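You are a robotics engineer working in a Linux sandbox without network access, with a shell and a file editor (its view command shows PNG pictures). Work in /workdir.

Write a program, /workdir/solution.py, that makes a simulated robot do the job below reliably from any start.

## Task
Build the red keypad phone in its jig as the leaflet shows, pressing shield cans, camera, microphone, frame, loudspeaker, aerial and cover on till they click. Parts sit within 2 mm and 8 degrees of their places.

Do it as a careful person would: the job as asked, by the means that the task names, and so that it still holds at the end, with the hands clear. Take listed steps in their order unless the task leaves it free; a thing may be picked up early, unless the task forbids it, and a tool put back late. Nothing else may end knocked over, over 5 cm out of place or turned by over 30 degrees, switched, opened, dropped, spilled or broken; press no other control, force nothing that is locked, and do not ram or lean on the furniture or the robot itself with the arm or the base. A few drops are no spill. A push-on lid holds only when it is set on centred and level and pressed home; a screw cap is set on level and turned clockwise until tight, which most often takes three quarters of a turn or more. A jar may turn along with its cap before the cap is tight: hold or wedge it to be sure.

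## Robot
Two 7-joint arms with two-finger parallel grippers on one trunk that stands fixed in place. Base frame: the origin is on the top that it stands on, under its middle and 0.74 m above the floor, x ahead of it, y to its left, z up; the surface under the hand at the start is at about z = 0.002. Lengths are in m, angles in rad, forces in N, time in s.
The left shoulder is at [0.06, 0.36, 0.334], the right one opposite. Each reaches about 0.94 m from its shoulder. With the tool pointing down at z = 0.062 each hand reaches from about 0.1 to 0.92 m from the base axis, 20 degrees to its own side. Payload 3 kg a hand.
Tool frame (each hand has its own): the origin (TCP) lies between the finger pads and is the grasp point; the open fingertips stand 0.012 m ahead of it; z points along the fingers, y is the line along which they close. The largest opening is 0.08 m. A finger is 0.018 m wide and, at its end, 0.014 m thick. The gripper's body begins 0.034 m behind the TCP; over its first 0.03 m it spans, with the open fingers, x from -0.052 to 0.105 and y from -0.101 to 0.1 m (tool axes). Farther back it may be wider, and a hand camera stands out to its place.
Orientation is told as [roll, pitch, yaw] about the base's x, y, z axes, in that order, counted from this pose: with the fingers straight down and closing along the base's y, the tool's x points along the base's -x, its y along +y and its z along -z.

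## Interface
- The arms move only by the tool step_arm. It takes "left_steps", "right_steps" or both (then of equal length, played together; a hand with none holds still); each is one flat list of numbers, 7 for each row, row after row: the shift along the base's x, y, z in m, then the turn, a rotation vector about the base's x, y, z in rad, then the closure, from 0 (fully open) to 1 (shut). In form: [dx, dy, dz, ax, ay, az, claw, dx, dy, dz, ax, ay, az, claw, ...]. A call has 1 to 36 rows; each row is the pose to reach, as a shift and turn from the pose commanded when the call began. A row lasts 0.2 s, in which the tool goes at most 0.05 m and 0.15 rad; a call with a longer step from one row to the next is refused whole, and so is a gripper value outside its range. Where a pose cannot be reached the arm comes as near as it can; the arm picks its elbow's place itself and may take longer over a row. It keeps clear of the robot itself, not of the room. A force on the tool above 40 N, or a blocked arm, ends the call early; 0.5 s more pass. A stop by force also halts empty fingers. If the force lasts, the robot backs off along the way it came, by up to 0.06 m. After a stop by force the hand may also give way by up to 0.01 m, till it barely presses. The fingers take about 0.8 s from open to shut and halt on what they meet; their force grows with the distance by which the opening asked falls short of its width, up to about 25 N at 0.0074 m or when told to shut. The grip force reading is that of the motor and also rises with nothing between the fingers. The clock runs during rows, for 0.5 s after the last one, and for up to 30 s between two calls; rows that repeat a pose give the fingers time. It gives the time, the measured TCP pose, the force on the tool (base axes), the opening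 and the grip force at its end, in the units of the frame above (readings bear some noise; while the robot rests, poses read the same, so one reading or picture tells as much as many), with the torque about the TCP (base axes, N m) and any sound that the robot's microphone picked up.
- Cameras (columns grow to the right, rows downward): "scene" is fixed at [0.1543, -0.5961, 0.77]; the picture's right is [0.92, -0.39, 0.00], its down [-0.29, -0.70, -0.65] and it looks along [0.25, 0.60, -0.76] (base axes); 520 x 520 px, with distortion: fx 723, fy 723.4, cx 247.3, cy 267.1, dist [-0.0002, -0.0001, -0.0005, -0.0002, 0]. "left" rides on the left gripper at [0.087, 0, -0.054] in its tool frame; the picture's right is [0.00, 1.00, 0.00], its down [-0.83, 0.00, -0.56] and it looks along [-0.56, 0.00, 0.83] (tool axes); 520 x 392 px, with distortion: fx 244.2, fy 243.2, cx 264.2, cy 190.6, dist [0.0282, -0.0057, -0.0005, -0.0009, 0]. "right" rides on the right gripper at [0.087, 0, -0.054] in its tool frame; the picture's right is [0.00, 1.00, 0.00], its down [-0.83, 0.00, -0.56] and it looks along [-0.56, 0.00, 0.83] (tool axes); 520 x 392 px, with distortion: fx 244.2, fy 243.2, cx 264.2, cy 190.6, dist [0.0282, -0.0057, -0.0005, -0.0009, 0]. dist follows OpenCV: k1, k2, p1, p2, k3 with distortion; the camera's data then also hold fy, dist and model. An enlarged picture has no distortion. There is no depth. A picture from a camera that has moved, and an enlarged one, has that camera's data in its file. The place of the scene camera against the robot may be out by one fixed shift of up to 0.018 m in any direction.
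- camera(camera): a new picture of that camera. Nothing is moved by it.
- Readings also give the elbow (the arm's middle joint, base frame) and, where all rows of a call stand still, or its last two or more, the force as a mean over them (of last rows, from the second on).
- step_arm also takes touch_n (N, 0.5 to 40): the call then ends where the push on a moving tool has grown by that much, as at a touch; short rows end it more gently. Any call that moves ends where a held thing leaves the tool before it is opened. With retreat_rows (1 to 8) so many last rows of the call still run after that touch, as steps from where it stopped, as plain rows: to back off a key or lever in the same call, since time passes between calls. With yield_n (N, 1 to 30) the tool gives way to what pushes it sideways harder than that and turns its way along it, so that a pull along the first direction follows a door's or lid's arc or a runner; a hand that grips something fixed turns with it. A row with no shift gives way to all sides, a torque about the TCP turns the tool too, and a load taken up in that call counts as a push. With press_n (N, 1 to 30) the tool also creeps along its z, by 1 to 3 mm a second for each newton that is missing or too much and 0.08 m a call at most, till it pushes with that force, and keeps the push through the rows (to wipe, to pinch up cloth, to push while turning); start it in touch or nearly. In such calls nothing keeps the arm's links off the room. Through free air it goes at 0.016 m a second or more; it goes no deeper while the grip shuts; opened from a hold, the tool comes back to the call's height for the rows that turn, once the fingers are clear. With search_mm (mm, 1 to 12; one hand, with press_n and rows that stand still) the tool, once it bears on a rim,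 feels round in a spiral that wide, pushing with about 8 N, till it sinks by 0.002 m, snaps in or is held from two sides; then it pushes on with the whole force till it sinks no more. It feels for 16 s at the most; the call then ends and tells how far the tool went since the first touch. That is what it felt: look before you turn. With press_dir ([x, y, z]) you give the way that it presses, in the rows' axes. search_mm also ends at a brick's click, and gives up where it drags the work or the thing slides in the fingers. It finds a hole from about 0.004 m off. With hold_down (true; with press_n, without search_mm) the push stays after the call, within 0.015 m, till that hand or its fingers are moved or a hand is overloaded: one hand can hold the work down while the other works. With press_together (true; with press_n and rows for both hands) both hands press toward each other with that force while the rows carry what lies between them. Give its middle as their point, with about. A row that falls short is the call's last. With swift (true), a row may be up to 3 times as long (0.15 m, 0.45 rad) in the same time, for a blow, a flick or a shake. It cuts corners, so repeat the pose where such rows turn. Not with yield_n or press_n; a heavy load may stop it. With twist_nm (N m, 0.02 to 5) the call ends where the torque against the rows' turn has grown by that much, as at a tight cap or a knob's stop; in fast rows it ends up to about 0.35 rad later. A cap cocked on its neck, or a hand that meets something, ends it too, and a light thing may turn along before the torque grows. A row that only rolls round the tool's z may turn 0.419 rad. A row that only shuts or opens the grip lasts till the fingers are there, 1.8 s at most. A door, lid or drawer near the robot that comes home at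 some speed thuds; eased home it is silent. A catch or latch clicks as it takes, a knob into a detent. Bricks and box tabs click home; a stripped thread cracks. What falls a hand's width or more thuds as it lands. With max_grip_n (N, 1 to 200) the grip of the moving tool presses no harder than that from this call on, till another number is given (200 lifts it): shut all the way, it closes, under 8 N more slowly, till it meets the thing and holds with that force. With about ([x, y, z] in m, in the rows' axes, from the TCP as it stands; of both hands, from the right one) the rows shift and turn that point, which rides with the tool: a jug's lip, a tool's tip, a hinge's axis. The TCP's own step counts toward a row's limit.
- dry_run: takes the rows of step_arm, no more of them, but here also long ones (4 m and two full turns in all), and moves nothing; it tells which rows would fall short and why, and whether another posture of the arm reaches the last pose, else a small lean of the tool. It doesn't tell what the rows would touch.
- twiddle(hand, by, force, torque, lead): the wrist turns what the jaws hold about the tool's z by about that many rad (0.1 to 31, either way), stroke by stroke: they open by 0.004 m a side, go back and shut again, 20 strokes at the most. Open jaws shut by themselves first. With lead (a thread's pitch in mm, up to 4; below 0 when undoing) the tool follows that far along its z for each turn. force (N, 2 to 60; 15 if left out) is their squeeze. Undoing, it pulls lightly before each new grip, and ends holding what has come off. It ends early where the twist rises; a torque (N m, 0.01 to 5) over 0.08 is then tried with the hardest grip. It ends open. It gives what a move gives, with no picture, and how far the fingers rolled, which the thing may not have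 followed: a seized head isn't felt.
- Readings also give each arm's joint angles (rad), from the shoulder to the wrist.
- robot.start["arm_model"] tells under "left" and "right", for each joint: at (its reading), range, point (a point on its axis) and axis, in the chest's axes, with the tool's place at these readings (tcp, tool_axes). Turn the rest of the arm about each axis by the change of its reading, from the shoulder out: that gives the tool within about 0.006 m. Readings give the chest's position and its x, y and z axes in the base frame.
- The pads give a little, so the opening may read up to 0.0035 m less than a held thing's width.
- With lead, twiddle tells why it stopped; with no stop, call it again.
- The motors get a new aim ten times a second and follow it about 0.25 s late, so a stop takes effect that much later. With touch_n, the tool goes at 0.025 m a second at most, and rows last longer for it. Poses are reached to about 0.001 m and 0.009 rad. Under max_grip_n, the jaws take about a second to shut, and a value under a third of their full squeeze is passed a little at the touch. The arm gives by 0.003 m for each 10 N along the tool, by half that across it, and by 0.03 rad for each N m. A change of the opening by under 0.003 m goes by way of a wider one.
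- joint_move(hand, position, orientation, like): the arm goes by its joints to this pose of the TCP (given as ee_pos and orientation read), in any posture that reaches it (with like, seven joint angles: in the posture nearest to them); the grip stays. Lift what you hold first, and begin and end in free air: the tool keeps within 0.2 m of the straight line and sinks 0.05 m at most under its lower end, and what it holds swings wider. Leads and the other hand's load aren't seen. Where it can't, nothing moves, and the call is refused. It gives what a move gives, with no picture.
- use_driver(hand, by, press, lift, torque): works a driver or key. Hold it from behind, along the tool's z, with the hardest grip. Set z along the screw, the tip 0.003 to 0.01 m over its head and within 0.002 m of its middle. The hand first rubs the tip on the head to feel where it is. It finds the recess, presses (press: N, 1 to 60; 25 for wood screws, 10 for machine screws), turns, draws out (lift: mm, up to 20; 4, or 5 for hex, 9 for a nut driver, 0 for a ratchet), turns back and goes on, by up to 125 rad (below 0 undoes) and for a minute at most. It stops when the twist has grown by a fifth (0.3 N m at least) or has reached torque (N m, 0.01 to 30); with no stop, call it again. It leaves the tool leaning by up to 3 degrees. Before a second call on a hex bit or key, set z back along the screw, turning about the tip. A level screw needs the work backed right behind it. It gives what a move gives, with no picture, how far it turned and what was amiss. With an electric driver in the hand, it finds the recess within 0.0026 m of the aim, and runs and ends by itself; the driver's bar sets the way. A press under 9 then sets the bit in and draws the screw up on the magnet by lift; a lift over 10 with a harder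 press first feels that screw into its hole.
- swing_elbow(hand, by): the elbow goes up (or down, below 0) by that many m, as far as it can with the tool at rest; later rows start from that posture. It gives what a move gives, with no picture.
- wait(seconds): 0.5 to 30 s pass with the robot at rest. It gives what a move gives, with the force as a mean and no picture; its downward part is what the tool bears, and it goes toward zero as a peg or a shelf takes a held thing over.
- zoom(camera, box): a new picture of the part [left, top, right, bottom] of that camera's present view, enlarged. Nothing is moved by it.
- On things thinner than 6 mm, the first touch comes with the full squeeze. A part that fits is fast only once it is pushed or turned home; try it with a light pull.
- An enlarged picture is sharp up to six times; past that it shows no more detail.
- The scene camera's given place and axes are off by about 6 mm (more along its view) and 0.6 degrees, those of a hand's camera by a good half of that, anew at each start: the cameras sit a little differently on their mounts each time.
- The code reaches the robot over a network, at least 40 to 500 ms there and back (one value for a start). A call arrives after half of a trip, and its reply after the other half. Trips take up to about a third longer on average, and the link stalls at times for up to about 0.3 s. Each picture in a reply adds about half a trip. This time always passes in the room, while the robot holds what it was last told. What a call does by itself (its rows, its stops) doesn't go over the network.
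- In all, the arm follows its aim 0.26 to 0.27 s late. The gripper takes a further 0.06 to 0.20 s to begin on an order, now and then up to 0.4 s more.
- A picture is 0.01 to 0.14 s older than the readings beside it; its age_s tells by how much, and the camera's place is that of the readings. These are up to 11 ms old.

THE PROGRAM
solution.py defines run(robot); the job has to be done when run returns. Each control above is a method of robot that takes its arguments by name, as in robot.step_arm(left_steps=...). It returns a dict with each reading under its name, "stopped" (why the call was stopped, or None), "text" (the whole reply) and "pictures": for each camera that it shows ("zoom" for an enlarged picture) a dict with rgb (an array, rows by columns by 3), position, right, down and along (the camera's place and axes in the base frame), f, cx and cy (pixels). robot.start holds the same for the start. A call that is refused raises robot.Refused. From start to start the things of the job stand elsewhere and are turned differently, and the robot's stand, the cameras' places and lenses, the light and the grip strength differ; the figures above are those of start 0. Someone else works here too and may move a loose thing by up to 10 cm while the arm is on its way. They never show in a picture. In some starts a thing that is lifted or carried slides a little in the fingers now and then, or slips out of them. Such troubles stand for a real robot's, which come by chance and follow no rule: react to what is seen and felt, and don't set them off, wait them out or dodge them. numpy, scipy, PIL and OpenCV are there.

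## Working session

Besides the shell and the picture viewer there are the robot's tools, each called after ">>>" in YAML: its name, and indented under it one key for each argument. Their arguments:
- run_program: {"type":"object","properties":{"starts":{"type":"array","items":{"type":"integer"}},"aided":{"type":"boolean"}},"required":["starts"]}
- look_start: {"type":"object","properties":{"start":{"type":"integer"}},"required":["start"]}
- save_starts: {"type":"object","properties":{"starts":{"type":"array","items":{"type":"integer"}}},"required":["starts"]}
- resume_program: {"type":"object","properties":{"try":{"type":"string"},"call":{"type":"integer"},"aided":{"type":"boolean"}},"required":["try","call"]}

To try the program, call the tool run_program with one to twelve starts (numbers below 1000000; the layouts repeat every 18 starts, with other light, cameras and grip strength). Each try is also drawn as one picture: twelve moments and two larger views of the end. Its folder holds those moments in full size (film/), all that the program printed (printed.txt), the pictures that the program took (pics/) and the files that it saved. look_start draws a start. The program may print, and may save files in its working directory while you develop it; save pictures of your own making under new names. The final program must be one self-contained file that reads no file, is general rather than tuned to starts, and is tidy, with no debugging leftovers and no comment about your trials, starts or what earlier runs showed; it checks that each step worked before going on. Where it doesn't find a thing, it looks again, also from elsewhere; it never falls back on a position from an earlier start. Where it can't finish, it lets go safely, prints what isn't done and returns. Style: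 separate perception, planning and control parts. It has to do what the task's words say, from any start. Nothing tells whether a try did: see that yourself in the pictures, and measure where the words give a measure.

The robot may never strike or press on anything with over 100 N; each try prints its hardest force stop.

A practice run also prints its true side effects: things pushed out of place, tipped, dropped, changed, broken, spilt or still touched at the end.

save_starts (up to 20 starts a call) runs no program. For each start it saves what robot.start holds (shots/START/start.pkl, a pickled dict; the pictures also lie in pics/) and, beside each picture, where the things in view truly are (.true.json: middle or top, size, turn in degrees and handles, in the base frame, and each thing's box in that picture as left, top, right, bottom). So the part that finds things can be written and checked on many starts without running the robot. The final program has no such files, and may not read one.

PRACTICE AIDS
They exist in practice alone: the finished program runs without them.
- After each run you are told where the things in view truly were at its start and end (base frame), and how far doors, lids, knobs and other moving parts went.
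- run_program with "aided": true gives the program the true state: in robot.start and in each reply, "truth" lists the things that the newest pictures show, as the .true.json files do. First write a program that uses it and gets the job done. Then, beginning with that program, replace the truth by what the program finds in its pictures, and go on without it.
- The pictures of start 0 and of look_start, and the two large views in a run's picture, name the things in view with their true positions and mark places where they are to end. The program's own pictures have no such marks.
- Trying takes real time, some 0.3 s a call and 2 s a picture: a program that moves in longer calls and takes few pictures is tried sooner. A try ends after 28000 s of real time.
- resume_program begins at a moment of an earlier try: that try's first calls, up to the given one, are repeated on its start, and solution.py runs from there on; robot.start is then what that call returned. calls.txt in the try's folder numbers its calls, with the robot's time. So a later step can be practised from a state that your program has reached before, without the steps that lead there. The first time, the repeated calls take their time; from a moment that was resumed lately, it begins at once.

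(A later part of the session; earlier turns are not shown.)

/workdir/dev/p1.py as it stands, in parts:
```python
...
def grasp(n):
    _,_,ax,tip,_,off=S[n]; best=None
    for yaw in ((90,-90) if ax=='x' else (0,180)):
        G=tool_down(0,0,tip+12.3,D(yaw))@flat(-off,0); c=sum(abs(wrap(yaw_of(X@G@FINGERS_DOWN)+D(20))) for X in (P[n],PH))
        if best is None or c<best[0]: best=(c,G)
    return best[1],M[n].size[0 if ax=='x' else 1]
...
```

```bash
cd /workdir && cat src/f_plan.py src/g_hand.py
```

```text
# ======================================================================================
# Planning: keeping clear. Arms are balls; all clearances are counted beyond a margin.
# ======================================================================================

TIP = 12.3  # from the TCP to the fingertips
TRAVEL_HEIGHT = 55.0  # of the TCP: the fingertips then clear all that lies flat on the bench
ROOM_MARGIN, SELF_MARGIN = 3.0, 18.0
HAND_BALLS = np.array([(0, y, -68, 34) for y in (-68, -34, 0, 34, 68)]
                      + [(x, y, -46, 12) for x in (-16, 16) for y in (-89, 89)]
                      + [(86, 0, -62, 24), (55, 0, -88, 20), (0, 0, -125, 50), (0, 0, -165, 50), (0, 0, -235, 50)])
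FINGER_BALLS = np.array([(0, y, z, r) for y in (-44, 0, 44) for z, r in ((-24, 16), (0, 11))])
NOBODY = np.array([[[0, 0, 1e4, 0]]])


class Room:
    """The walls, and a height map of what stands tall on the bench."""

    CELL = 5.0
    CORNER = np.array([50.0, -800.0, 0.0])
    SHAPE = (150, 360, 76)

    def __init__(self):
        self.ground = np.moveaxis(np.indices(self.SHAPE[:2]), 0, -1) * self.CELL + self.CORNER[:2]
        self.far_wall = self.left_wall = self.heights = self.distances = None

    def furnish(self, far_wall, left_wall, heights):
        self.far_wall, self.left_wall, self.heights = far_wall, left_wall, heights
        free = np.arange(self.SHAPE[2]) * self.CELL >= heights[..., None]
        self.distances = (distance_transform_edt(free).astype(np.float32) - 0.5) * self.CELL

    def distance(self, points):
        cells = np.moveaxis((points - self.CORNER) / self.CELL, -1, 0)
        things = map_coordinates(self.distances, cells, order=1, mode="nearest")
        return np.minimum(things, np.minimum(self.far_wall - points[..., 0], self.left_wall - points[..., 1]))


def gaps(a, b):
    """Least distance between two sets of balls (n, k, 4), for each of the n postures."""
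    apart = np.linalg.norm(a[:, :, None, :3] - b[:, None, :, :3], axis=-1)
    return (apart - a[:, :, None, 3] - b[:, None, :, 3]).min((1, 2))


class Planner:
    """Chooses postures for one arm, and ways between them."""

    def __init__(self, kinematics, room, mast, scene_camera):
        self.kinematics, self.room = kinematics, room
        x, y, top = kinematics.shoulder
        self.stand = np.array([(x, y, top - depth, 72 if depth > 200 else 58) for depth in range(0, 330, 40)]
                              + [(*mast[:2] + [shift, 0], z, 30) for z in range(20, 700, 45) for shift in (0, 30)]
                              + [(*scene_camera, 50)])[None]
        self.other = NOBODY
        self.load, self.floor = np.zeros((0, 4)), TRAVEL_HEIGHT
        self.refused = np.full((1, 7), 9.0)  # postures that the robot would not take
        self.random = np.random.default_rng(0)

    def carry(self, points=(), floor=TRAVEL_HEIGHT):
        """Takes account of a load, given by points in the tool's frame, and of the height that it needs of the TCP."""
        self.load, self.floor = np.array([(*point, 5) for point in points]).reshape(-1, 4), floor

    def shun(self, q):
        self.refused = np.vstack([self.refused, q])

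    def balls(self, q):
        """Balls (n, k, 4) of the upper arm, of the forearm with the hand, and of the fingers; and the tool poses."""
        points, axes, tools = self.kinematics.forward(q)
        shoulder, upper, elbow, wrist = (points[:, i] for i in (1, 2, 3, 4))

        def ball(centre, radius):
            return np.c_[centre, np.full(len(centre), radius)]

        def carried(local):
            centres = np.einsum("nij,kj->nki", tools[:, :3, :3], local[:, :3]) + tools[:, None, :3, 3]
            return np.dstack([centres, np.tile(local[:, 3], (len(tools), 1))])

        inner = [ball(joint + side * axes[:, i], 62) for joint, i in ((shoulder, 1), (elbow, 3)) for side in (-60, 60)]
        inner += [ball(shoulder + share * (upper - shoulder), 62) for share in (0.4, 0.7)]
        outer = [ball(wrist + share * (elbow - wrist), 60) for share in (0, 0.55, 0.75)]
        outer += [ball(wrist + share * (elbow - wrist) - 72 * axes[:, 5], 52) for share in (0, 0.25)]
        outer = np.concatenate([np.stack(outer, 1), carried(HAND_BALLS)], axis=1)
        return np.stack(inner, 1), outer, carried(np.vstack([FINGER_BALLS, self.load])), tools

    def body(self, q):
        """The balls that the other arm keeps clear of; it gives the shoulder's housings a wide berth."""
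        points, axes, _ = self.kinematics.forward(q)
        housings = [[(*points[0, 1] + side * axes[0, 1] + 30 * UP, 88) for side in (-80, 80)]]
        return np.concatenate([*self.balls(q)[:3], self.stand[:, :9], housings], axis=1) + [0, 0, 0, 10]

    def clearance(self, q):
        """Clearances (n, 2) from the room and from the robot itself, and the tool poses."""
        inner, outer, fingers, tools = self.balls(q)
        whole = np.concatenate([inner, outer, fingers], axis=1)
        room = (self.room.distance(whole[..., :3]) - np.where(whole[..., 3] > 40, 1.15, 1) * whole[..., 3]).min(1)
        room = np.minimum(room, (outer[..., 2] - outer[..., 3]).min(1) - 17)
        hand = np.concatenate([outer[:, 5:], fingers], axis=1)
        own = [gaps(whole[:, 6:], self.stand), gaps(hand, inner[:, [0, 1, 4, 5]]) + 15,
               gaps(inner[:, 2:], self.stand[:, 9:]), gaps(whole, self.other),
               SELF_MARGIN + 100 * (np.abs(np.atleast_2d(q)[:, None] - self.refused).max(-1).min(1) - 0.2)]
        return np.c_[room - ROOM_MARGIN, np.min(own, axis=0) - SELF_MARGIN], tools

    def postures(self, T):
        """The clear postures that reach T, and how awkward each is."""
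        q = self.kinematics.postures(T)
        joint_room = self.kinematics.joint_room(q)
        q, joint_room = q[joint_room > 0.03], joint_room[joint_room > 0.03]
        if not len(q):
            return q, np.zeros(0)
        clear = self.clearance(q)[0]
        snug = (clear - [0, 12]).min(1)
        elbow = self.kinematics.forward(q)[0][:, 3] - self.kinematics.shoulder
        outward = unit((T[:3, 3] - self.kinematics.shoulder) * [1, 1, 0])
        cost = (np.abs(np.cross(outward, elbow)[:, 2]) / 100 + np.maximum(60 - elbow[:, 2], 0) / 50
                + 4 * np.maximum(1 - joint_room / 0.25, 0) ** 2 + 4 * np.maximum(1 - snug / 35, 0) ** 2 + np.maximum(-snug, 0) / 3
                + 0.5 * np.abs(q[:, 4]) + np.maximum(np.abs(q[:, 2]) - 0.8, 0))
        return q[clear.min(1) > 0], cost[clear.min(1) > 0]

    def rate(self, poses):
        """Postures for the first pose from which the others follow by short moves, and the cost of each."""
        q, cost = self.postures(poses[-1])
        for T in poses[-2::-1]:
            if not len(q):
                break
            before, own = self.postures(T)
            step = np.abs(before[:, None] - q).max(-1)
            onward = np.where(step < 0.45, cost + 3 * step, np.inf).min(1)
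            q, cost = before[onward < np.inf], ((own + onward) / 2)[onward < np.inf]
        return q, cost

    def effort(self, poses):
        return self.rate(poses)[1].min(initial=np.inf)

    def is_free(self, start, goal, berth):
        """Whether turning the joints evenly keeps clear, stays high, and keeps near the straight line.

        Away from its ends, the way gives the room a berth.
        """
        turn = np.abs(goal - start).max()
        shares = np.linspace(0, 1, int(turn / 0.025) + 3)[:, None]
        clear, tools = self.clearance(start + shares * (goal - start))
        path = tools[:, :3, 3]
        off_line = np.linalg.norm(path - path[0] - shares * (path[-1] - path[0]), axis=1)
        wanted = np.minimum(clear[0] + 2 * berth * turn * shares, clear[-1] + 2 * berth * turn * (1 - shares))
        return (np.all(clear > np.minimum(wanted, berth) - 1) and off_line.max() < 150
                and path[:, 2].min() > max(min(path[0, 2], path[-1, 2]) - 40, min(self.floor, *path[[0, -1], 2]) - 3)
                and (-tools[:, 2, 2]).min() > min(-tools[0, 2, 2], -tools[-1, 2, 2], 0.8) - 0.1)

    def waypoints(self, start, goal, spread, count):
        """Clear postures scattered round the way between two others, with the fingers down."""
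        found = []
        for share in self.random.uniform(-0.2, 1.2, count).clip(0, 1):
            middle = start + share * (goal - start)
            first, there, last = self.kinematics.forward([start, middle, goal])[2]
            spot = first[:3, 3] + share * (last[:3, 3] - first[:3, 3]) + self.random.normal(0, spread, 3) * [1, 1, 0]
            height = max(spot[2], self.floor + 4) + abs(self.random.normal(0, 1.5 * spread))
            yaw = yaw_of(there @ FINGERS_DOWN) + self.random.normal(0, spread / 100)
            q, cost = self.postures(tool_down(*spot[:2], height, yaw))
            if len(q):
                found += [q[np.argmin(np.linalg.norm(q - near, axis=1) + 0.15 * cost)] for near in (start, middle, goal)]
        return np.unique(np.reshape(found, (-1, 7)), axis=0)

    def route(self, start, goal, berth, spread, count):
        """The shortest free chain of postures to the goal, over scattered waypoints; None where there is none."""
        nodes = np.vstack([start, goal, self.waypoints(start, goal, spread, count)])
        lengths = np.linalg.norm((nodes[:, None] - nodes) * [1, 1, 1, 1, 1, 1, 0.5], axis=-1)
        lengths = 0.4 + lengths + 0.1 * lengths**2
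        free = set()
        for _ in range(4 * count + 1):
            total, onward = dijkstra(lengths, indices=1, return_predecessors=True)
            if np.isinf(total[0]):
                return None
            chain = [0]
            while chain[-1] != 1:
                chain.append(onward[chain[-1]])
            for a, b in zip(chain, chain[1:]):
                if (a, b) not in free and not self.is_free(nodes[a], nodes[b], berth):
                    lengths[a, b] = lengths[b, a] = np.inf
                    break
                free.add((a, b))
            else:
                return list(nodes[chain[1:]])
        return None

    def stages(self, start, goal, straighten, splits=3):
        """The way to the goal, cut into stages until the tool keeps its height and its slope."""
        middle = (start + goal) / 2
        first, there, last = self.kinematics.forward([start, middle, goal])[2]
        lean = [inverse(levelled_tool(T)) @ T for T in (first, last)]
        off = (first[:3, 3] + last[:3, 3]) / 2 - there[:3, 3]
        wanted = shifted(levelled_tool(there), off * [straighten, straighten, 1]) @ between(*lean, 0.5)
        if splits and (not -5 < off[2] < 2 or straighten * np.linalg.norm(off) > 15 or wanted[:3, 2] @ there[:3, 2] < 0.9995):
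            q = self.postures(wanted)[0]
            if len(q):
                q = q[np.linalg.norm(q - middle, axis=1).argmin()]
                return self.stages(start, q, straighten, splits - 1) + self.stages(q, goal, straighten, splits - 1)
        return [goal]

    def low_route(self, start, goal):
        """A free way on which a load stays low, so that it has not far to fall; None where there is none."""
        for straighten, berth in ((0, 20), (1, 20), (0, 10), (1, 10)):
            way = self.stages(start, goal, straighten)
            if all(self.is_free(a, b, berth) for a, b in zip([start, *way], way)):
                return way
        return None

    def way_to(self, start, poses):
        """Postures that lead to the first of the poses; None where there are none."""
        goals, cost = self.rate(poses)
        cost = cost + 0.6 * np.linalg.norm(goals - start, axis=1)
        for _ in range(4):
            if not np.isfinite(cost).any():
                break
            goal = goals[cost.argmin()]
            way = self.low_route(start, goal) if len(self.load) else None
            log(*(["    low", way and len(way), "floor %.0f" % self.floor] if len(self.load) else []), end="\n" * bool(len(self.load)))
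            for search in ((20, 0, 0), (20, 25, 8), (20, 70, 25), (10, 25, 10), (0, 100, 70)):
                way = way or self.route(start, goal, *search)
            if way:
                return way
            cost[np.abs(goals - goal).max(1) < 0.3] = np.inf
        return None


# ======================================================================================
# Control
# ======================================================================================

BLOCKED = 6.0  # newtons against the fingers where they should be free


class Trouble(Exception):
    """A step did not work; the job looks again and tries anew."""


class Link:
    """Makes the calls to the robot, and keeps the latest readings and what was heard."""

    def __init__(self, robot):
        self.robot, self.reply, self.sounds = robot, robot.start, []

    def call(self, control, **arguments):
        reply = getattr(self.robot, control)(**arguments)
        self.sounds += [sound.strip() for sound in (reply.get("heard") or "").split(",") if sound]
        if "clock" in reply and "left_ee_pos" in reply:
            self.reply = reply
        return reply


class Hand:
    """One arm with its gripper and camera."""

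    def __init__(self, side, link, room):
        self.side, self.link = side, link
        chest = np.eye(4)
        chest[:3, :3] = Rotation.from_matrix(np.array(link.reply["chest axes"]).T).as_matrix()
        chest[:3, 3] = 1000 * np.array(link.reply["chest position"])
        scene_camera = 1000 * np.array(link.reply["pictures"]["scene"]["position"])
        self.planner = Planner(Kinematics(link.reply["arm_model"][side], chest), room, chest[:3, 3], scene_camera)
        self.eye = Eye()
        self.asked_opening = FULL_OPENING
        self.reluctance = 0.0  # to use this hand rather than the other
        self.swaying = False

    def reading(self, name):
        return np.array(self.link.reply[f"{self.side}_{name}"])

    @property
    def joints(self):
        return self.reading("joint angles")

    @property
    def tool(self):
        turn = Rotation.from_euler("xyz", self.reading("orientation")).as_rotvec()
        return pose(1000 * self.reading("ee_pos"), turn) @ FINGERS_DOWN

    @property
    def yaw(self):
        return yaw_of(self.tool @ FINGERS_DOWN)

    @property
    def opening(self):
        return 1000 * float(self.reading("width"))

    @property
    def push(self):
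        return float(self.reading("contact_force")[2])

    def rows(self, shifts, openings=None, yaws=0.0, **options):
        """Runs rows of shifts and turns from the present pose."""
        openings = np.broadcast_to(self.asked_opening if openings is None else openings, len(shifts))
        turns = np.outer(np.broadcast_to(yaws, len(shifts)), UP)
        rows = np.c_[np.array(shifts) / 1000, turns, np.clip(1 - openings / FULL_OPENING, 0, 1)]
        self.asked_opening = openings[-1]
        return self.link.call("step_arm", **{f"{self.side}_steps": rows.ravel().tolist()}, **options)["stopped"]

    def shift(self, shift, pace=45.0, **options):
        """Moves in a straight line, by the pace in each row. Tells why it stopped, if it did."""
        count = int(np.linalg.norm(shift) / pace) + 1
        return self.rows(np.arange(1, count + 1)[:, None] / count * np.array(shift), **options)

    def set_opening(self, opening, rows=1):
        if abs(opening - self.asked_opening) > 0.5:
            self.rows(np.zeros((rows, 3)), np.linspace(self.opening, min(opening, FULL_OPENING), rows + 1)[1:])

    def move_joints(self, T, like):
        """One even turn of the joints. False if the robot refuses it."""
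        orientation = Rotation.from_matrix((T @ FINGERS_DOWN)[:3, :3]).as_euler("xyz")
        try:
            reply = self.link.call("joint_move", hand=self.side, position=(T[:3, 3] / 1000).tolist(),
                                   orientation=orientation.tolist(), like=np.array(like).tolist())
        except self.link.robot.Refused as refusal:
            log("refused", refusal)
            return False
        if reply["stopped"]:
            raise Trouble(reply["stopped"])
        return True

    def move_near(self, T):
        """A short move that keeps the arm's posture."""
        self.swaying = False
        if not self.move_joints(T, self.joints):
            stopped = self.shift(T[:3, 3] - self.tool[:3, 3], pace=5)
            if stopped:
                raise Trouble(stopped)

    def rise(self):
        if self.tool[2, 3] < self.planner.floor - 1.5:
            self.move_near(at_height(self.tool, self.planner.floor))

    def follow(self, goal, T=None, splits=3):
        """Turns the joints evenly to the goal, where the tool is at T. What is refused whole is tried in halves."""
        if self.move_joints(self.planner.kinematics.forward(goal)[2][0] if T is None else T, goal):
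            return True
        if not splits:
            self.planner.shun(goal)
        return splits and self.follow((self.joints + goal) / 2, None, splits - 1) and self.follow(goal, T, splits - 1)

    def go(self, *poses):
        """Travels to the first pose, in a posture from which the others can be reached."""
        if np.abs(poses[0] - self.tool)[:3, :3].max() < 0.1 and np.linalg.norm(poses[0][:3, 3] - self.tool[:3, 3]) < 2:
            return
        self.rise()
        self.swaying = True
        for _ in range(4):
            way = self.planner.way_to(self.joints, poses)
            if way is None:
                break
            if all(self.follow(q) for q in way[:-1]) and self.follow(way[-1], poses[0]):
                return
        raise Trouble(f"the {self.side} hand finds no way")

    def settle(self, T, sideways, upward):
        """Moves to a near pose, anew until the arm happens to land within the tolerances."""
        for attempt in range(7):
            if attempt:
                self.move_near(raised(T, 2.5))
            self.move_near(T)
            if self.push > BLOCKED:
                raise Trouble(f"the {self.side} hand meets something")
            within = np.array([sideways, sideways, upward]) + 0.03 * attempt
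            if np.all(np.abs(self.tool - T)[:3, 3] < within + 0.2) and np.all(np.abs(self.steady_tool() - T)[:3, 3] < within):
                return

    def steady_tool(self):
        return self.zoom(PICTURE / 2, 6).tool

    def holds(self, width, squeeze):
        return width - squeeze + 0.7 < self.opening < width + 2.5 and self.reading("grasp_force") > 1.5

    def let_go(self):
        """Whatever went before: sets down what the fingers hold, and rises."""
        if len(self.planner.load) and self.reading("grasp_force") > 1.5:
            self.shift((0, 0, TIP - self.tool[2, 3]), pace=4, touch_n=3)
        self.planner.carry()
        if self.tool[2, 3] < TRAVEL_HEIGHT - 6:
            self.set_opening(min(self.opening + 4, FULL_OPENING))
            self.shift((0, 0, TRAVEL_HEIGHT - self.tool[2, 3]), pace=10)

    def press(self, most):
        """Presses down in small steps until a click is heard or the force is reached. Tells what was heard."""
        heard = len(self.link.sounds)
        self.link.call("wait", seconds=0.5)
        idle = self.push
        for _ in range(20):
            self.rows([(0, 0, -0.45), (0, 0, -0.9), (0, 0, -0.9), (0, 0, -0.9)])
            log("    press z %.2f F %.1f" % (self.tool[2, 3] - TIP, self.push - idle), self.link.sounds[heard:])
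            if "snap" in self.link.sounds[heard:] or self.push - idle > most - 2:
                break
        return self.link.sounds[heard:]

    def drag(self, shift, turn):
        """Bears lightly on what lies under the fingers, moves and turns with it, and lifts off."""
        self.rows(np.zeros((8, 3)), press_n=2)
        log("    drag z %.2f F %.1f" % (self.tool[2, 3] - TIP, self.push))
        shares = np.r_[np.linspace(0, 1, 30), 1, 1]
        self.rows(np.outer(shares, shift), yaws=turn * shares**2, press_n=2)
        log("    drag z %.2f F %.1f" % (self.tool[2, 3] - TIP, self.push))
        self.shift((0, 0, 8), pace=4)

    def zoom(self, middle, power):
        if self.swaying:
            self.link.call("wait", seconds=0.5)
            self.swaying = False
        half = PICTURE / 2 / power
        middle = np.clip(middle, half, PICTURE - half)
        box = np.clip(np.r_[middle - half, middle + half], 0, np.tile(PICTURE, 2))
        picture = self.link.call("zoom", camera=self.side, box=box.tolist())["pictures"]["zoom"]
        if power == 1:
            self.eye.balance(picture["rgb"])
        return View(picture, self.eye, self.eye.tool_pose(picture, self.tool), self.opening)

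    def look(self, point, radius):
        """A picture of a ball round the point."""
        local = apply(inverse(self.tool @ self.eye.mount), point)
        middle = PICTURE / 2 + NOMINAL_FOCAL * local[:2] / local[2]
        return self.zoom(middle, np.clip(PICTURE[1] / 2 * local[2] / NOMINAL_FOCAL / (radius + 0.03 * local[2]), 1.05, 6))

    def overview(self):
        """The whole picture, and four enlarged ones that cover the bench below."""
        return self.zoom(PICTURE / 2, 1), [self.zoom(np.array(middle), 2.6)
                                           for middle in itertools.product((166, 358), (76, 218))]


class Arms:
    """Both hands. One works while the other waits out of the way."""

    def __init__(self, link, room):
        self.hands = [Hand(side, link, room) for side in ("left", "right")]
        self.unfit, self.parking, self.working = [], {}, None

    def other(self, hand):
        return self.hands[hand is self.hands[0]]

    def choose_parking(self, work):
        for hand in self.hands:
            hand.planner.other = NOBODY
            self.parking[hand] = parking(hand, work)

    def free(self):
        """The hands, for planning as if each had the other one parked."""
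        for hand in self.hands:
            other = self.other(hand)
            hand.planner.other = other.planner.body(self.parking[other][1])
        return self.hands

    def park(self, hand):
        other, T = self.other(hand), self.parking[hand][0]
        hand.planner.other = other.planner.body(other.joints)
        if np.linalg.norm(T[:3, 3] - hand.tool[:3, 3]) > 20:
            hand.go(T)

    def use(self, hand):
        other = self.other(hand)
        self.park(other)
        hand.planner.other = other.planner.body(other.joints)
        self.working = hand
        hand.reluctance, other.reluctance = 0.0, 1.5 + 20 * (other in self.unfit)
        return hand
```

```bash
cd /workdir
cat src/e_kin.py dev/build.sh dev/devrun.py dev/devlog.py dev/off.py dev/lib.py dev/why.py dev/ed.py dev/mont.py; ls dev
```

```text
# ======================================================================================
# Planning: arm kinematics
# ======================================================================================


def turn_about(axis, angle):
    """Rotation matrices (n, 3, 3) about unit axes (n, 3) by angles (n)."""
    K = np.cross(np.eye(3), axis[..., None, :])
    s, c = np.sin(angle)[..., None, None], np.cos(angle)[..., None, None]
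    return np.eye(3) + s * K + (1 - c) * (K @ K)


def angle_about(axis, a, b):
    """Angle about the axis that takes a to b; both stand square to it."""
    return np.arctan2(np.sum(axis * np.cross(a, b), -1), np.sum(a * b, -1))


class Kinematics:
    """Forward and closed-form inverse kinematics of one arm, from the robot's arm model."""

    def __init__(self, model, chest):
        self.at = np.array(model["at"])
        self.limits = np.array(model["range"])
        self.axes = unit(np.array(model["axis"]))
        self.points = apply(chest, 1000 * np.array(model["point"]))
        self.axes = self.axes @ chest[:3, :3].T
        self.tool = np.eye(4)
        self.tool[:3, :3] = Rotation.from_matrix(np.array(model["tool_axes"]).T).as_matrix()
        self.tool[:3, 3] = 1000 * np.array(model["tcp"])
        self.tool = chest @ self.tool
        shoulder, upper, elbow, wrist, _, flange = self.points[1:]
        self.shoulder = shoulder
        self.upper_arm, self.forearm = np.linalg.norm(elbow - shoulder), np.linalg.norm(wrist - elbow)
        along = self.tool[:3, 2]
        self.wrist_back = (self.tool[:3, 3] - wrist) @ along
        aside = self.tool[:3, 3] - wrist - self.wrist_back * along
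        self.wrist_aside = np.linalg.norm(aside)
        upper_axis = unit(upper - shoulder)
        fore_axis = self.axes[4] * np.sign(self.axes[4] @ (elbow - wrist))
        self.upper_offset = np.arccos(upper_axis @ unit(elbow - shoulder))
        self.fore_offset = np.arccos(fore_axis @ unit(elbow - wrist))
        plane = np.cross(fore_axis, shoulder - wrist)
        natural = [upper_axis, plane, fore_axis, np.cross(along, aside), along]
        self.signs = [np.sign(a @ b) for a, b in zip(self.axes[2:], natural)]

    def forward(self, q):
        """Joint points (n, 7, 3), joint axes (n, 7, 3) and tool poses (n, 4, 4) for angles (n, 7)."""
        q = np.atleast_2d(q)
        R, t = np.tile(np.eye(3), (len(q), 1, 1)), np.zeros((len(q), 3))
        points, axes = [], []
        for i in range(7):
            points.append(R @ self.points[i] + t)
            axes.append(R @ self.axes[i])
            R = turn_about(axes[i], q[:, i] - self.at[i]) @ R
            t = points[i] - R @ self.points[i]
        tools = np.tile(np.eye(4), (len(q), 1, 1))
        tools[:, :3, :3], tools[:, :3, 3] = R @ self.tool[:3, :3], R @ self.tool[:3, 3] + t
        return np.stack(points, 1), np.stack(axes, 1), tools

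    def postures(self, T, steps=120):
        """All joint angles (n, 7) within the limits that reach T, sampled round the tool's axis."""
        phi = np.tile(np.linspace(0, 2 * np.pi, steps, endpoint=False), 4)[:, None]
        branch = np.tile(np.repeat([1.0, -1.0], steps), 2)[:, None]
        flip = np.repeat([1.0, -1.0], 2 * steps)[:, None]
        along = np.broadcast_to(T[:3, 2], (len(phi), 3))
        aside = np.cos(phi) * T[:3, 0] + np.sin(phi) * T[:3, 1]
        wrist = T[:3, 3] - self.wrist_back * along - self.wrist_aside * aside
        span = np.linalg.norm(self.shoulder - wrist, axis=1, keepdims=True)
        back = (self.shoulder - wrist) / span
        a, b = self.upper_arm, self.forearm
        with np.errstate(invalid="ignore"):
            at_wrist = np.arccos((b * b + span**2 - a * a) / (2 * b * span)) + self.fore_offset
            at_shoulder = np.arccos((a * a + span**2 - b * b) / (2 * a * span)) + self.upper_offset
            u, v = np.sum(back * aside, 1, keepdims=True), np.sum(back * along, 1, keepdims=True)
            lean = np.arctan2(v, u) + branch * np.arccos(np.cos(at_wrist) / np.hypot(u, v))
        fore = np.cos(lean) * aside + np.sin(lean) * along
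        plane = unit(np.cross(fore, back))
        upper = -np.cos(at_shoulder) * back + np.sin(at_shoulder) * np.cross(back, plane)
        wanted = [s * w for s, w in zip(self.signs, [upper, plane, fore, np.cross(along, aside), along])]
        wanted = [flip * unit(np.cross(self.axes[0], upper))] + wanted + [T[:3, 0]]
        held = list(self.axes[1:]) + [self.tool[:3, 0]]
        R, q = np.tile(np.eye(3), (len(phi), 1, 1)), np.zeros((len(phi), 7))
        for i in range(7):
            axis = R @ self.axes[i]
            angle = angle_about(axis, R @ held[i], wanted[i])
            R = turn_about(axis, angle) @ R
            middle = self.limits[i].mean()
            q[:, i] = middle + wrap(self.at[i] + angle - middle)
        return q[self.joint_room(q) > 0]

    def joint_room(self, q):
        """How far the joint nearest to a limit stands from it."""
        return np.minimum(q - self.limits[:, 0], self.limits[:, 1] - q).min(-1)


#!/bin/bash
# dev/build.sh [extra.py] : src + dev helpers + extras -> solution.py.  R=runs/NNN_startK/state_CALL.pk dev/build.sh resumes from that checkpoint
cd /workdir; cat src/[a-z]_*.py dev/devlog.py dev/devrun.py "$@" > solution.py
if [ -n "$R" ]; then echo "RESUME = '/workdir/$R'" >> solution.py; fi
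python -m py_compile solution.py; python -m pyflakes solution.py 2>/dev/null | grep -v redefinition | head

# ---- dev only: checkpoints and resuming ----
import copy, zlib
RESUME = None
_calls = [0]
_call = Link.call
def _counted(self, control, **a):
    r = _call(self, control, **a); _calls[0] += 1
    if r.get('heard'): log('      heard', r['heard'], 'at call', _calls[0], control)
    if r.get('stopped'): log('      stopped', r['stopped'], 'at call', _calls[0], control)
    for t in r.get('truth') or []: TRUTH[t['name']] = t
    return r
TRUTH = {}
_TN = {'torch': 'torch module', 'SIM card': 'sim card', 'battery': 'phone battery', 'camera': 'phone camera', 'loudspeaker': 'round loudspeaker'}
def truth_of(part):
    t = TRUTH.get(_TN.get(part.name, part.name))
    return t and 'true %s yaw %s tilt %s' % (np.round(np.array(t['centre']) * 1000).astype(int), t['yaw'], t['tilt'])
Link.call = _counted
_install = Builder.install
def _save(b):
    things = [b.bench.jig, *b.bench.trays, *b.bench.parts]
    g = b.bench.ground
    st = dict(calls=_calls[0], start={k: v for k, v in b.start.items() if k != 'pictures'}, sounds=b.link.sounds,
              reply={k: v for k, v in b.link.reply.items() if k != 'pictures'},
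              things={t.name: {k: v for k, v in vars(t).items() if k in ('pose', 'leads', 'fitted', 'failed_grasps', 'placed', 'clicked', 'presses', 'doubts')} for t in things},
              stands=[([t.name for t in things if t.model is m][0], T) for m, T in b.bench.stands],
              ground=(g.blue, g.green, g.blue_mat, g.green_mat), room=(b.room.far_wall, b.room.left_wall, b.room.heights.astype('f4')),
              hands=[dict(eye=vars(h.eye), other=h.planner.other, asked_opening=h.asked_opening, reluctance=h.reluctance, unfit=h in b.arms.unfit) for h in b.arms.hands])
    open('state_%04d.pk' % _calls[0], 'wb').write(zlib.compress(pickle.dumps(st), 1))
def _saving(self, part):
    _save(self); log(' -- try', part.name, truth_of(part), 'call', _calls[0], 'real %.0f' % (time.time() - _t0))
    return _install(self, part)
Builder.install = _saving
_init = Builder.__init__
def _keeping(self, robot):
    _init(self, robot); self.start = robot.start
Builder.__init__ = _keeping
_t0 = time.time()
def restore(path, robot=None):
    st = pickle.loads(zlib.decompress(open(path, 'rb').read()))
    class R: start = dict(st['start'], pictures={'scene': {'position': [.1543, -.5961, .77]}})
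    b = Builder(R); b.link.robot = robot; b.link.reply = st['reply']; b.link.sounds = st['sounds']; _calls[0] = st['calls']
    things = {t.name: t for t in [b.bench.jig, *b.bench.trays, *b.bench.parts]}
    for n, d in st['things'].items(): vars(things[n]).update(d)
    b.bench.stands = [(things[n].model, T) for n, T in st['stands']]
    g = b.bench.ground = Ground([]) if False else Ground.__new__(Ground)
    g.points = np.dstack([np.moveaxis(np.indices(g.SHAPE), 0, -1) * g.CELL + g.CORNER, np.full(g.SHAPE, MAT_TOP)])
    g.blue, g.green, g.blue_mat, g.green_mat = st['ground']; b.room.furnish(*st['room'])
    for h, d in zip(b.arms.hands, st['hands']):
        vars(h.eye).update(d['eye']); h.planner.other = d['other']; h.asked_opening = d['asked_opening']; h.reluctance = d['reluctance']
        if d['unfit']: b.arms.unfit.append(h)
    b.arms.choose_parking(b.bench.jig.pose[:2, 3]); b.arms.working = min(b.arms.hands, key=lambda h: h.reluctance)
    for p in b.bench.parts: p.clicked = p.clicked or p.fitted
    return b
_run = run
def run(robot):
    if not RESUME: return _run(robot)
    b = restore(RESUME, robot); b.build(); b.finish()


import pickle, time
np.set_printoptions(suppress=True,linewidth=170,precision=2)
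D=np.radians
def desc(T): return '%.2f %.2f %.2f yaw %.1f tilt %.1f'%(*T[:3,3],np.degrees(yaw_of(T)),np.degrees(tilt_of(T)))
def log(*a,**k): print(*a,**k)
_kept=[0]
def keep(name,views,**data):
    if not views: return
    _kept[0]+=1
    vs=[dict(jpg=cv2.imencode('.jpg',np.uint8(np.clip(np.exp(v.image)-19.5,0,255)),[1,97])[1],f=v.focal,cx=v.centre[0],cy=v.centre[1],tool=v.tool,opening=v.opening,mount=v.eye.mount,gain=v.eye.focal_gain) for v in views]
    pickle.dump(dict(views=vs,**data),open('%03d_%s.pkl'%(_kept[0],name.replace(' ','_')),'wb'))
# offline: restore a checkpoint
exec(open('/workdir/dev/lib.py').read())
exec(open('/workdir/dev/devrun.py').read())
def state(k,which=-1):
    fs=sorted(glob.glob(f'/workdir/runs/03[46]_start{k}/state_*.pk'))+sorted(glob.glob(f'/workdir/runs/039_start{k}/state_*.pk'))
    return restore(fs[which]) if fs else None
import glob,pickle,sys,time
for f in sorted(glob.glob('/workdir/src/[a-z]_*.py')): exec(compile(open(f).read(),f,'exec'))
from PIL import Image
sys.path.insert(0,'/workdir/dev')
from mont import mont
np.set_printoptions(suppress=True,linewidth=170,precision=2)
D=np.radians
def eye0():
    e=Eye(); e.mount=NOMINAL_MOUNT@pose((.78,.56,-4.66),np.array([-1.54,-3.38,2.88])/1000); return e
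def loadview(f,eye,bias=(-1.04,-.63,-.15,1.08e-3,.69e-3,-.21e-3)):
    p=pickle.load(open(f,'rb')); C=np.eye(4); C[:3,:3]=Rotation.from_matrix(np.array([p['right'],p['down'],p['along']]).T).as_matrix(); C[:3,3]=np.array(p['position'])*1000
    b=np.array(bias); C[:3,:3]=pose(turn=-b[3:])[:3,:3]@C[:3,:3]; C[:3,3]-=b[:3]
    v=View(p,eye,C@inverse(NOMINAL_MOUNT),1000*p.get('width',.08)); v.name=f.split('/')[-1]; return v
def rgb(v,g=1): return (255*(np.clip(np.exp(v.image)-20,0,255)/255)**(1/g)).astype('u1')
def overlay(v,items,g=1,cover=()):
    im=rgb(v,g).copy()
    for m,T in items:
        t=Trace(m,T,v,.6,cover); o,w=t.nearest(.25)
        for u,wi in zip(t.pixels,w): cv2.circle(im,(int(u[0]*16),int(u[1]*16)),18,(0,255,0) if wi>.4 else (255,0,255),-1,cv2.LINE_AA,4)
    return im
def desc(T): return '%.2f %.2f %.2f yaw %.1f tilt %.1f'%(*T[:3,3],np.degrees(yaw_of(T)),np.degrees(tilt_of(T)))
def loadv2(f,eye):
    p=pickle.load(open(f,'rb')); v=View(p,eye,p['tool'],1000*p['width']); v.name=f.split('/')[-1]; return v
def ortho(v,T,x0,x1,y0,y1,z,res=.1):
    g=np.mgrid[y1:y0:-res,x0:x1:res]; P=apply(T,np.dstack([g[1],g[0],np.full(g[0].shape,z)])); px=v.project(P)
    ok=np.all((px>0)&(px<PICTURE-1),-1); return v.sample(px),ok
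def log(*a,**k): print(*a,**k)
NAMES={'front shell':'shell','keypad':'keypad','display':'display','earpiece':'earpiece','circuit board':'board','vibration motor':'motor','earphone jack':'jack','torch module':'torch','sim card':'sim','phone battery':'battery','large shield can':'lcan','small shield can':'scan','phone camera':'camera','microphone':'microphone','inner frame':'frame','round loudspeaker':'speaker','aerial':'aerial','back cover':'cover'}
def survey(k):
    s=pickle.load(open(f'/workdir/surveys/{k}.pkl','rb')); eyes={'left':Eye(),'right':Eye()}
    s['V']=[]
    for st in s['st']:
        e=eyes[st['side']]; e.balance(st['views'][4]['rgb']); s['V'].append([View(d,e,d['tool'],1000*d['width']) for d in st['views']])
    return s
def sheet_rgb(sh,g=1): 
    im=np.clip(np.exp(sh.image)-20,0,255)*sh.valid[...,None]; return np.ascontiguousarray(np.uint8(255*(im/255)**(1/g)).transpose(1,0,2)[::-1,::-1])
def truth_poses(s):
    out={}
    for n,t in s['truth'].items():
        if n in NAMES: out[NAMES[n]]=flat(t['centre'][0]*1000,t['centre'][1]*1000,t['foot_top_z'][0]*1000,D(t['yaw']))
    return out
M=dict(shell=shell_model(),earpiece=earpiece_model(),display=display_model(),keypad=keypad_model(),board=board_model(),scan=can_model(15,13,2.6),lcan=can_model(24,20,2.6),microphone=microphone_model(),camera=camera_model(),frame=frame_model(),aerial=aerial_model(),motor=motor_model(),speaker=loudspeaker_model(),sim=sim_model(),torch=torch_model(),jack=jack_model(),battery=battery_model(),cover=cover_model())
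SHORT=dict(zip(['front shell','earpiece','display','keypad','circuit board','small shield can','large shield can','microphone','camera','inner frame','aerial','vibration motor','loudspeaker','SIM card','torch','earphone jack','battery','back cover'],M))
def keep(*a,**k): pass
def kept(f):
    d=pickle.load(open(f,'rb')); vs=[]
    for v in d['views']:
        e=Eye(); e.mount=v['mount']; e.focal_gain=v['gain']; vs.append(View(dict(v,rgb=cv2.imdecode(v['jpg'],1)),e,v['tool'],v['opening']))
    d['views']=vs; return d
# why is a pose infeasible?
def why(h,T):
    P=h.planner; q=P.kinematics.postures(T); q=q[P.kinematics.joint_room(q)>.03] if len(q) else q
    if not len(q): return -999,'no ik'
    inner,outer,fingers,tools=P.balls(q); whole=np.concatenate([inner,outer,fingers],1); hand=np.concatenate([outer[:,5:],fingers],1)
    c=dict(room=P.clearance(q)[0][:,0], stand=gaps(whole[:,6:],P.stand[:,:9])-SELF_MARGIN, mast=gaps(whole[:,2:],P.stand[:,9:])-SELF_MARGIN, own=gaps(hand,inner[:,[0,1,4,5]])+15-SELF_MARGIN, other=gaps(whole,P.other)-SELF_MARGIN)
    m=np.min(list(c.values()),0); i=m.argmax()
    return m[i],' '.join('%s %.0f'%(k,v[i]) for k,v in c.items() if v[i]<10)+' q '+str(q[i].round(1))
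def sub(f,a,b,n=1):
    f='/workdir/src/'+f if '/' not in f else f
    s=open(f).read(); assert a in s,(f,a); open(f,'w').write(s.replace(a,b) if n==0 else s.replace(a,b,n))
def cut(f,a,b,new):
    f='/workdir/src/'+f if '/' not in f else f
    s=open(f).read(); i=s.index(a); j=len(s) if b is None else s.index(b,i); open(f,'w').write(s[:i]+new+s[j:])
import sys,pickle,numpy as np
from PIL import Image, ImageDraw
def load(f):
    if f.endswith('.pkl'): return Image.fromarray(pickle.load(open(f,'rb'))['rgb'])
    return Image.open(f).convert('RGB')
def mont(fs,out,cols=3,sz=520,labels=None):
    ims=[load(f) if isinstance(f,str) else Image.fromarray(f) for f in fs]
    ims=[i.resize((int(i.width*sz/max(i.size)),int(i.height*sz/max(i.size))),Image.LANCZOS) for i in ims]
    h=max(i.height for i in ims); w=max(i.width for i in ims)
    im=Image.new('RGB',(w*min(cols,len(ims)),h*((len(ims)+cols-1)//cols)))
    for k,i in enumerate(ims):
        l=labels[k] if labels else (fs[k].split('/')[-1] if isinstance(fs[k],str) else '')
        ImageDraw.Draw(i).text((3,3),l,fill=(255,255,0))
        im.paste(i,(w*(k%cols),h*(k//cols)))
    im.save(out)
if __name__=='__main__':
    mont(sys.argv[3:],'/workdir/tmp/a.png',int(sys.argv[1]),int(sys.argv[2]))
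build.sh
cal0.py
cal1.py
cal2.py
devlog.py
devrun.py
ed.py
f1.py
k0.py
k1.py
lib.py
m0.py
m1.py
meas.py
mk.sh
mont.py
o1.py
o2.py
off.py
ortho0.py
p1.py
patchfit.py
r_can.py
r_survey.py
reach.py
show.py
t2.py
tomo.py
why.py
xarm.py
xarm2.py
xlib.py
```

```bash
cd /workdir && grep -n "SIM" -A14 runs/041_start5/printed.txt | grep -v "^--$" | head -90 | cut -c1-200; for s in 2 8 9; do grep -n "RESULT SIM" runs/041_start$s/printed.txt; done;  for s in 3 12 15; do grep -n "RESULT SIM" runs/040_start$s/printed.txt; done; grep -n "RESULT SIM" runs/041_start6/printed.txt
```

```text
217:== SIM card clock 827.0
218: -- try SIM card true [ 241 -256   13] yaw -88.0 tilt 0 call 706 real 709
219:  plan SIM card 241.17 -256.01 13.10 yaw -87.4 tilt 0.0 direct ('right', 1, 'cost 9.4 open 30 turn 0', '0.00 0.00 11.10 yaw 180.0 tilt 0.0')
220-   steep ['0.89', '0.09', '0.09'] -0.69 -0.46 0.00 yaw -0.2 tilt 0.0
221-   found 240.69 -255.37 13.42 yaw -87.7 tilt 1.8 sup 0.87 like 0.99
222:  plan SIM card 240.80 -255.34 13.10 yaw -87.6 tilt 0.0 direct ('right', 1, 'cost 7.9 open 30 turn 0', '0.00 0.00 11.10 yaw 180.0 tilt 0.0')
223-   before grip [-0.4  -0.04  0.  ] sup 0.75 F -0.4
224-   held [0.   0.07 0.04] [-0.1  -0.48  0.2 ] sup 0.71 w 24.80
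225-    low 5 floor 45
226-refused it found no way there; nothing moved
227-   held [-0.02  0.01  0.01] [-0.06  0.56  0.06] sup 0.70 w 24.80
228-   release at [-0.    0.    6.95] F 1.2
229-   host inner frame -0.27 -0.19 16.10 yaw 0.3 tilt 0.0
230-   host front shell -0.35 -0.08 10.00 yaw -0.3 tilt 0.0 sup 0.83 vis 0.22
231:   RESULT SIM card [ 1.01 -0.1   2.15] [ 0.6  -1.09 -0.59] misfit 1.08 2.39 sup 0.75 like 0.92
232:the SIM card has not gone into its place
233: -- try SIM card true [293  19  22] yaw -90.0 tilt 5 call 747 real 765
234:  plan SIM card 292.77 19.01 22.85 yaw -90.2 tilt 1.2 aside None
235-   steep ['0.77', '0.08', '0.06'] 0.05 -0.17 0.00 yaw 0.3 tilt 1.2
236-   found 292.69 19.08 22.04 yaw -89.9 tilt 2.3 sup 0.78 like 0.93
237:  plan SIM card 292.69 19.08 21.98 yaw -89.9 tilt 0.0 aside None
238-  slide to 295.69 19.09 21.98 yaw -26.8 tilt 0.0
239-    drag z 22.60 F 3.0
240-    drag z 22.00 F 1.1
241: -- try SIM card true [293  20  21] yaw -90.0 tilt 0 call 759 real 797
242:  plan SIM card 295.69 19.09 21.98 yaw -26.8 tilt 0.0 direct ('right', 0, 'cost 6.8 open 20 turn 0', '0.00 0.00 11.97 yaw -90.0 tilt 0.0')
243-   steep ['0.80', '0.07'] -2.09 -0.46 -0.00 yaw -62.6 tilt 0.0
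244-   found 293.59 19.62 21.97 yaw -89.5 tilt 0.1 sup 0.83 like 0.81
245:  plan SIM card 293.59 19.62 21.98 yaw -89.5 tilt 0.0 aside None
246-  slide to 295.09 19.64 21.98 yaw -152.5 tilt 0.0
247-    drag z 22.10 F 2.8
248-    drag z 22.10 F 1.1
249: -- try SIM card true [293  20  21] yaw -90.0 tilt 0 call 773 real 826
250:  plan SIM card 295.09 19.64 21.98 yaw -152.5 tilt 0.0 direct ('right', 0, 'cost 6.8 open 20 turn 0', '0.00 0.00 11.92 yaw -90.0 tilt 0.0')
251-   steep ['0.59', '0.05', '0.04'] 1.86 -1.18 0.00 yaw 62.6 tilt 0.0
252-   found 292.82 19.93 21.14 yaw -89.6 tilt 1.3 sup 0.71 like 0.96
253:  plan SIM card 292.60 20.58 20.30 yaw -89.7 tilt 0.0 aside None
254:there is no way to grip the SIM card
255: -- try SIM card true [293  20  21] yaw -90.0 tilt 0 call 781 real 872
256:  plan SIM card 292.60 20.58 20.30 yaw -89.7 tilt 0.0 aside None
257-   steep ['0.71', '0.08', '0.06'] 0.83 0.97 0.00 yaw -0.1 tilt 0.0
258-   found 293.46 19.71 21.17 yaw -89.8 tilt 0.8 sup 0.83 like 0.92
259:  plan SIM card 293.79 19.67 20.30 yaw -89.9 tilt 0.0 aside None
260:there is no way to grip the SIM card
261: -- try SIM card true [293  20  21] yaw -90.0 tilt 0 call 787 real 919
262:  plan SIM card 293.79 19.67 20.30 yaw -89.9 tilt 0.0 aside None
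263-   steep ['0.78', '0.07', '0.06'] 0.04 -0.30 0.00 yaw 0.0 tilt 0.0
264-   found 293.37 19.65 21.21 yaw -89.9 tilt 0.6 sup 0.86 like 0.93
265:  plan SIM card 293.35 19.65 21.31 yaw -89.9 tilt 0.0 aside None
266-  slide to 296.35 19.65 21.31 yaw -26.9 tilt 0.0
267-    drag z 21.90 F 0.6
268-    drag z 21.60 F 3.2
269: -- try SIM card true [293  19  21] yaw -90.0 tilt 0 call 799 real 956
270:  plan SIM card 296.35 19.65 21.31 yaw -26.9 tilt 0.0 aside ('right', 0, 'cost 8.2 open 21 turn 0', '0.00 0.00 12.64 yaw 90.0 tilt 0.0')
271-   steep ['0.70', '0.06', '0.05'] -2.46 -1.40 -0.00 yaw -62.7 tilt 0.0
272-   found 293.01 19.40 21.83 yaw -89.7 tilt 0.7 sup 0.72 like 0.95
273:  plan SIM card 293.00 19.41 21.77 yaw -89.7 tilt 0.0 aside None
274-  slide to 296.00 19.43 21.77 yaw -26.6 tilt 0.0
275-    drag z 22.10 F 0.0
276-    drag z 21.90 F 3.2
277: -- try SIM card true [293  19  21] yaw -90.0 tilt 0 call 813 real 982
278:  plan SIM card 296.00 19.43 21.77 yaw -26.6 tilt 0.0 direct ('right', 0, 'cost 7.5 open 20 turn 0', '0.00 0.00 12.18 yaw -90.0 tilt 0.0')
279-   steep ['0.81', '0.07', '0.06'] -2.05 -1.59 -0.00 yaw -62.9 tilt 0.0
280-   found 293.41 18.82 21.02 yaw -89.6 tilt 2.1 sup 0.83 like 0.81
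281:  plan SIM card 293.31 18.59 20.30 yaw -89.5 tilt 0.0 aside None
282:there is no way to grip the SIM card
283: -- try SIM card true [293  19  21] yaw -90.0 tilt 0 call 821 real 1016
284:  plan SIM card 293.31 18.59 20.30 yaw -89.5 tilt 0.0 aside None
285-   steep ['0.78', '0.07', '0.06'] -0.69 0.61 0.00 yaw -0.1 tilt 0.0
286-   found 293.82 19.29 20.80 yaw -89.6 tilt 0.3 sup 0.81 like 0.93
287:  plan SIM card 294.20 19.29 20.30 yaw -89.7 tilt 0.0 aside None
288:there is no way to grip the SIM card
289: -- try SIM card true [293  19  21] yaw -90.0 tilt 0 call 827 real 1064
290:  plan SIM card 294.20 19.29 20.30 yaw -89.7 tilt 0.0 aside None
291-   steep ['0.74', '0.08', '0.08'] 0.09 -0.31 0.00 yaw 0.0 tilt 0.0
292-   found 293.79 19.25 21.21 yaw 90.2 tilt 1.6 sup 0.80 like 0.93
293:  plan SIM card 293.47 19.30 21.90 yaw 90.1 tilt 0.0 aside None
294-  slide to 296.47 19.31 21.90 yaw 27.0 tilt 0.0
295-    drag z 21.80 F 2.1
296-    drag z 22.00 F 3.0
297:Not fitted: SIM card, torch, earphone jack, battery, back cover
298-sounds ['snap', 'snap', 'snap', 'snap', 'snap', 'snap', 'snap'] clock 1201.2
233:   RESULT SIM card [ 0.02 -0.5   0.08] [-0.07  0.06 -0.03] misfit 0.50 0.10 sup 0.79 like 0.90
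233:   RESULT SIM card [-0.04 -0.46  0.16] [ 0.18  0.54 -0.26] misfit 0.49 0.27 sup 0.78 like 0.98
315:   RESULT SIM card [0.05 0.23 0.07] [0.26 0.22 1.05] misfit 0.37 0.16 sup 0.78 like 1.00
273:   RESULT SIM card [-0.25  0.18  0.26] [-0.05  0.88 -0.23] misfit 0.34 0.39 sup 0.82 like 0.97
254:   RESULT SIM card [-0.01 -0.02  0.04] [ 0.   -0.05 -1.23] misfit 0.18 0.05 sup 0.70 like 0.99
225:   RESULT SIM card [ 0.35 -0.08  0.96] [ 0.34 -0.05  0.17] misfit 0.39 1.04 sup 0.74 like 0.97
235:   RESULT SIM card [-0.23 -1.26  1.07] [-2.37  1.95  0.56] misfit 1.33 1.83 sup 0.87 like 0.95
```

```bash
cd /workdir && ls runs/041_start5 | grep -v "pkl$" | grep -v "\.pk$"; ls runs/041_start5/pics | tail -5; grep -n "SIM" runs/041_start6/printed.txt | cut -c1-170 | head -30; grep -h "try torch" runs/041_start*/printed.txt | head; grep -n "RESULT SIM" -B6 runs/041_start9/printed.txt runs/041_start6/printed.txt | cut -c1-170
```

```text
calls.txt
film
film.png
pics
printed.txt
solution.py
885_zoom.png
888_zoom.json
888_zoom.png
891_zoom.json
891_zoom.png
222:== SIM card clock 762.1
223: -- try SIM card true [ 210 -245   13] yaw -88.0 tilt 0 call 696 real 669
224:  plan SIM card 210.43 -244.93 13.10 yaw -88.3 tilt 0.0 direct ('right', 0, 'cost 10.1 open 20 turn 0', '0.00 0.00 9.30 yaw -90.0 tilt 0.0')
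227:  plan SIM card 210.08 -244.53 13.10 yaw -88.4 tilt 0.0 direct ('right', 1, 'cost 10.1 open 30 turn 0', '0.00 0.00 11.10 yaw 180.0 tilt 0.0')
235:   RESULT SIM card [-0.23 -1.26  1.07] [-2.37  1.95  0.56] misfit 1.33 1.83 sup 0.87 like 0.95
236:the SIM card has not gone into its place
237: -- try SIM card true [292  20  22] yaw -90.0 tilt 3 call 751 real 726
238:  plan SIM card 292.00 20.09 21.77 yaw -89.7 tilt 3.1 aside None
241:  plan SIM card 292.14 20.25 22.05 yaw -89.6 tilt 0.0 aside None
245: -- try SIM card true [293  20  21] yaw -89.0 tilt 0 call 763 real 762
246:  plan SIM card 296.64 20.29 22.05 yaw -26.5 tilt 0.0 direct ('right', 0, 'cost 6.9 open 20 turn 0', '0.00 0.00 11.90 yaw 90.0 tilt 0.0')
249:  plan SIM card 292.81 19.90 21.94 yaw -88.7 tilt 0.0 aside None
253: -- try SIM card true [293  20  21] yaw -89.0 tilt 0 call 777 real 789
254:  plan SIM card 295.81 19.97 21.94 yaw -151.7 tilt 0.0 direct ('right', 0, 'cost 6.8 open 20 turn 0', '0.00 0.00 11.96 yaw -90.0 tilt 0.0')
257:  plan SIM card 292.48 20.00 21.40 yaw -89.4 tilt 0.0 aside None
261: -- try SIM card true [292  20  21] yaw -89.0 tilt 0 call 791 real 817
262:  plan SIM card 295.48 20.03 21.40 yaw -152.4 tilt 0.0 direct ('right', 0, 'cost 10.1 open 20 turn 0', '0.00 0.00 12.50 yaw -90.0 tilt 0.0')
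265:  plan SIM card 292.44 20.24 21.30 yaw -89.1 tilt 3.1 aside None
269: -- try SIM card true [293  20  21] yaw -89.0 tilt 0 call 805 real 848
270:  plan SIM card 295.44 20.29 21.30 yaw -152.1 tilt 0.0 direct ('right', 0, 'cost 10.0 open 20 turn 0', '0.00 0.00 12.60 yaw -90.0 tilt 0.0')
273:  plan SIM card 292.47 20.46 20.30 yaw -89.5 tilt 0.0 aside None
274:there is no way to grip the SIM card
275: -- try SIM card true [293  20  21] yaw -89.0 tilt 0 call 813 real 890
276:  plan SIM card 292.47 20.46 20.30 yaw -89.5 tilt 0.0 aside None
279:  plan SIM card 292.75 19.87 21.36 yaw -88.9 tilt 0.0 aside None
283: -- try SIM card true [293  20  21] yaw -89.0 tilt 0 call 825 real 925
284:  plan SIM card 295.75 19.93 21.36 yaw -151.9 tilt 0.0 direct ('right', 0, 'cost 10.0 open 20 turn 0', '0.00 0.00 12.54 yaw -90.0 tilt 0.0')
287:  plan SIM card 292.20 20.01 21.15 yaw -89.1 tilt 3.6 aside None
291: -- try SIM card true [293  20  21] yaw -89.0 tilt 0 call 839 real 980
292:  plan SIM card 293.68 21.53 21.15 yaw -20.3 tilt 0.0 aside ('right', 0, 'cost 12.3 open 20 turn 0', '0.00 0.00 12.85 yaw 90.0 tilt 0.0')
 -- try torch true [197   6  16] yaw -91.0 tilt 0 call 758 real 671
 -- try torch true [228 -85  16] yaw -89.0 tilt 0 call 741 real 809
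 -- try torch true [ 149 -129   16] yaw -54.0 tilt 0 call 903 real 1008
runs/041_start9/printed.txt-309-    low 5 floor 45
runs/041_start9/printed.txt-310-refused it found no way there; nothing moved
runs/041_start9/printed.txt-311-   held [-0.04  0.02 -0.3 ] [-0.35 -1.75  0.14] sup 0.74 w 14.60
runs/041_start9/printed.txt-312-   release at [-0.   -0.    7.25] F -0.1
runs/041_start9/printed.txt-313-   host inner frame -0.15 -0.42 16.10 yaw -0.3 tilt 0.0
runs/041_start9/printed.txt-314-   host front shell -0.17 -0.48 10.00 yaw -0.2 tilt 0.0 sup 0.90 vis 0.12
runs/041_start9/printed.txt:315:   RESULT SIM card [0.05 0.23 0.07] [0.26 0.22 1.05] misfit 0.37 0.16 sup 0.78 like 1.00
--
runs/041_start6/printed.txt-229-   held [-0.01 -0.23  0.85] [-1.98  2.11 -0.71] sup 0.65 w 24.50
runs/041_start6/printed.txt-230-    low 5 floor 45
runs/041_start6/printed.txt-231-   held [-0.01 -0.04  0.06] [-1.68  0.41  1.96] sup 0.77 w 24.50
runs/041_start6/printed.txt-232-   release at [ 0.   -0.    7.73] F 0.2
runs/041_start6/printed.txt-233-   host inner frame 0.30 0.13 16.10 yaw -0.2 tilt 0.0
runs/041_start6/printed.txt-234-   host front shell 0.20 0.31 10.00 yaw -0.0 tilt 0.0 sup 0.81 vis 0.24
runs/041_start6/printed.txt:235:   RESULT SIM card [-0.23 -1.26  1.07] [-2.37  1.95  0.56] misfit 1.33 1.83 sup 0.87 like 0.95
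```

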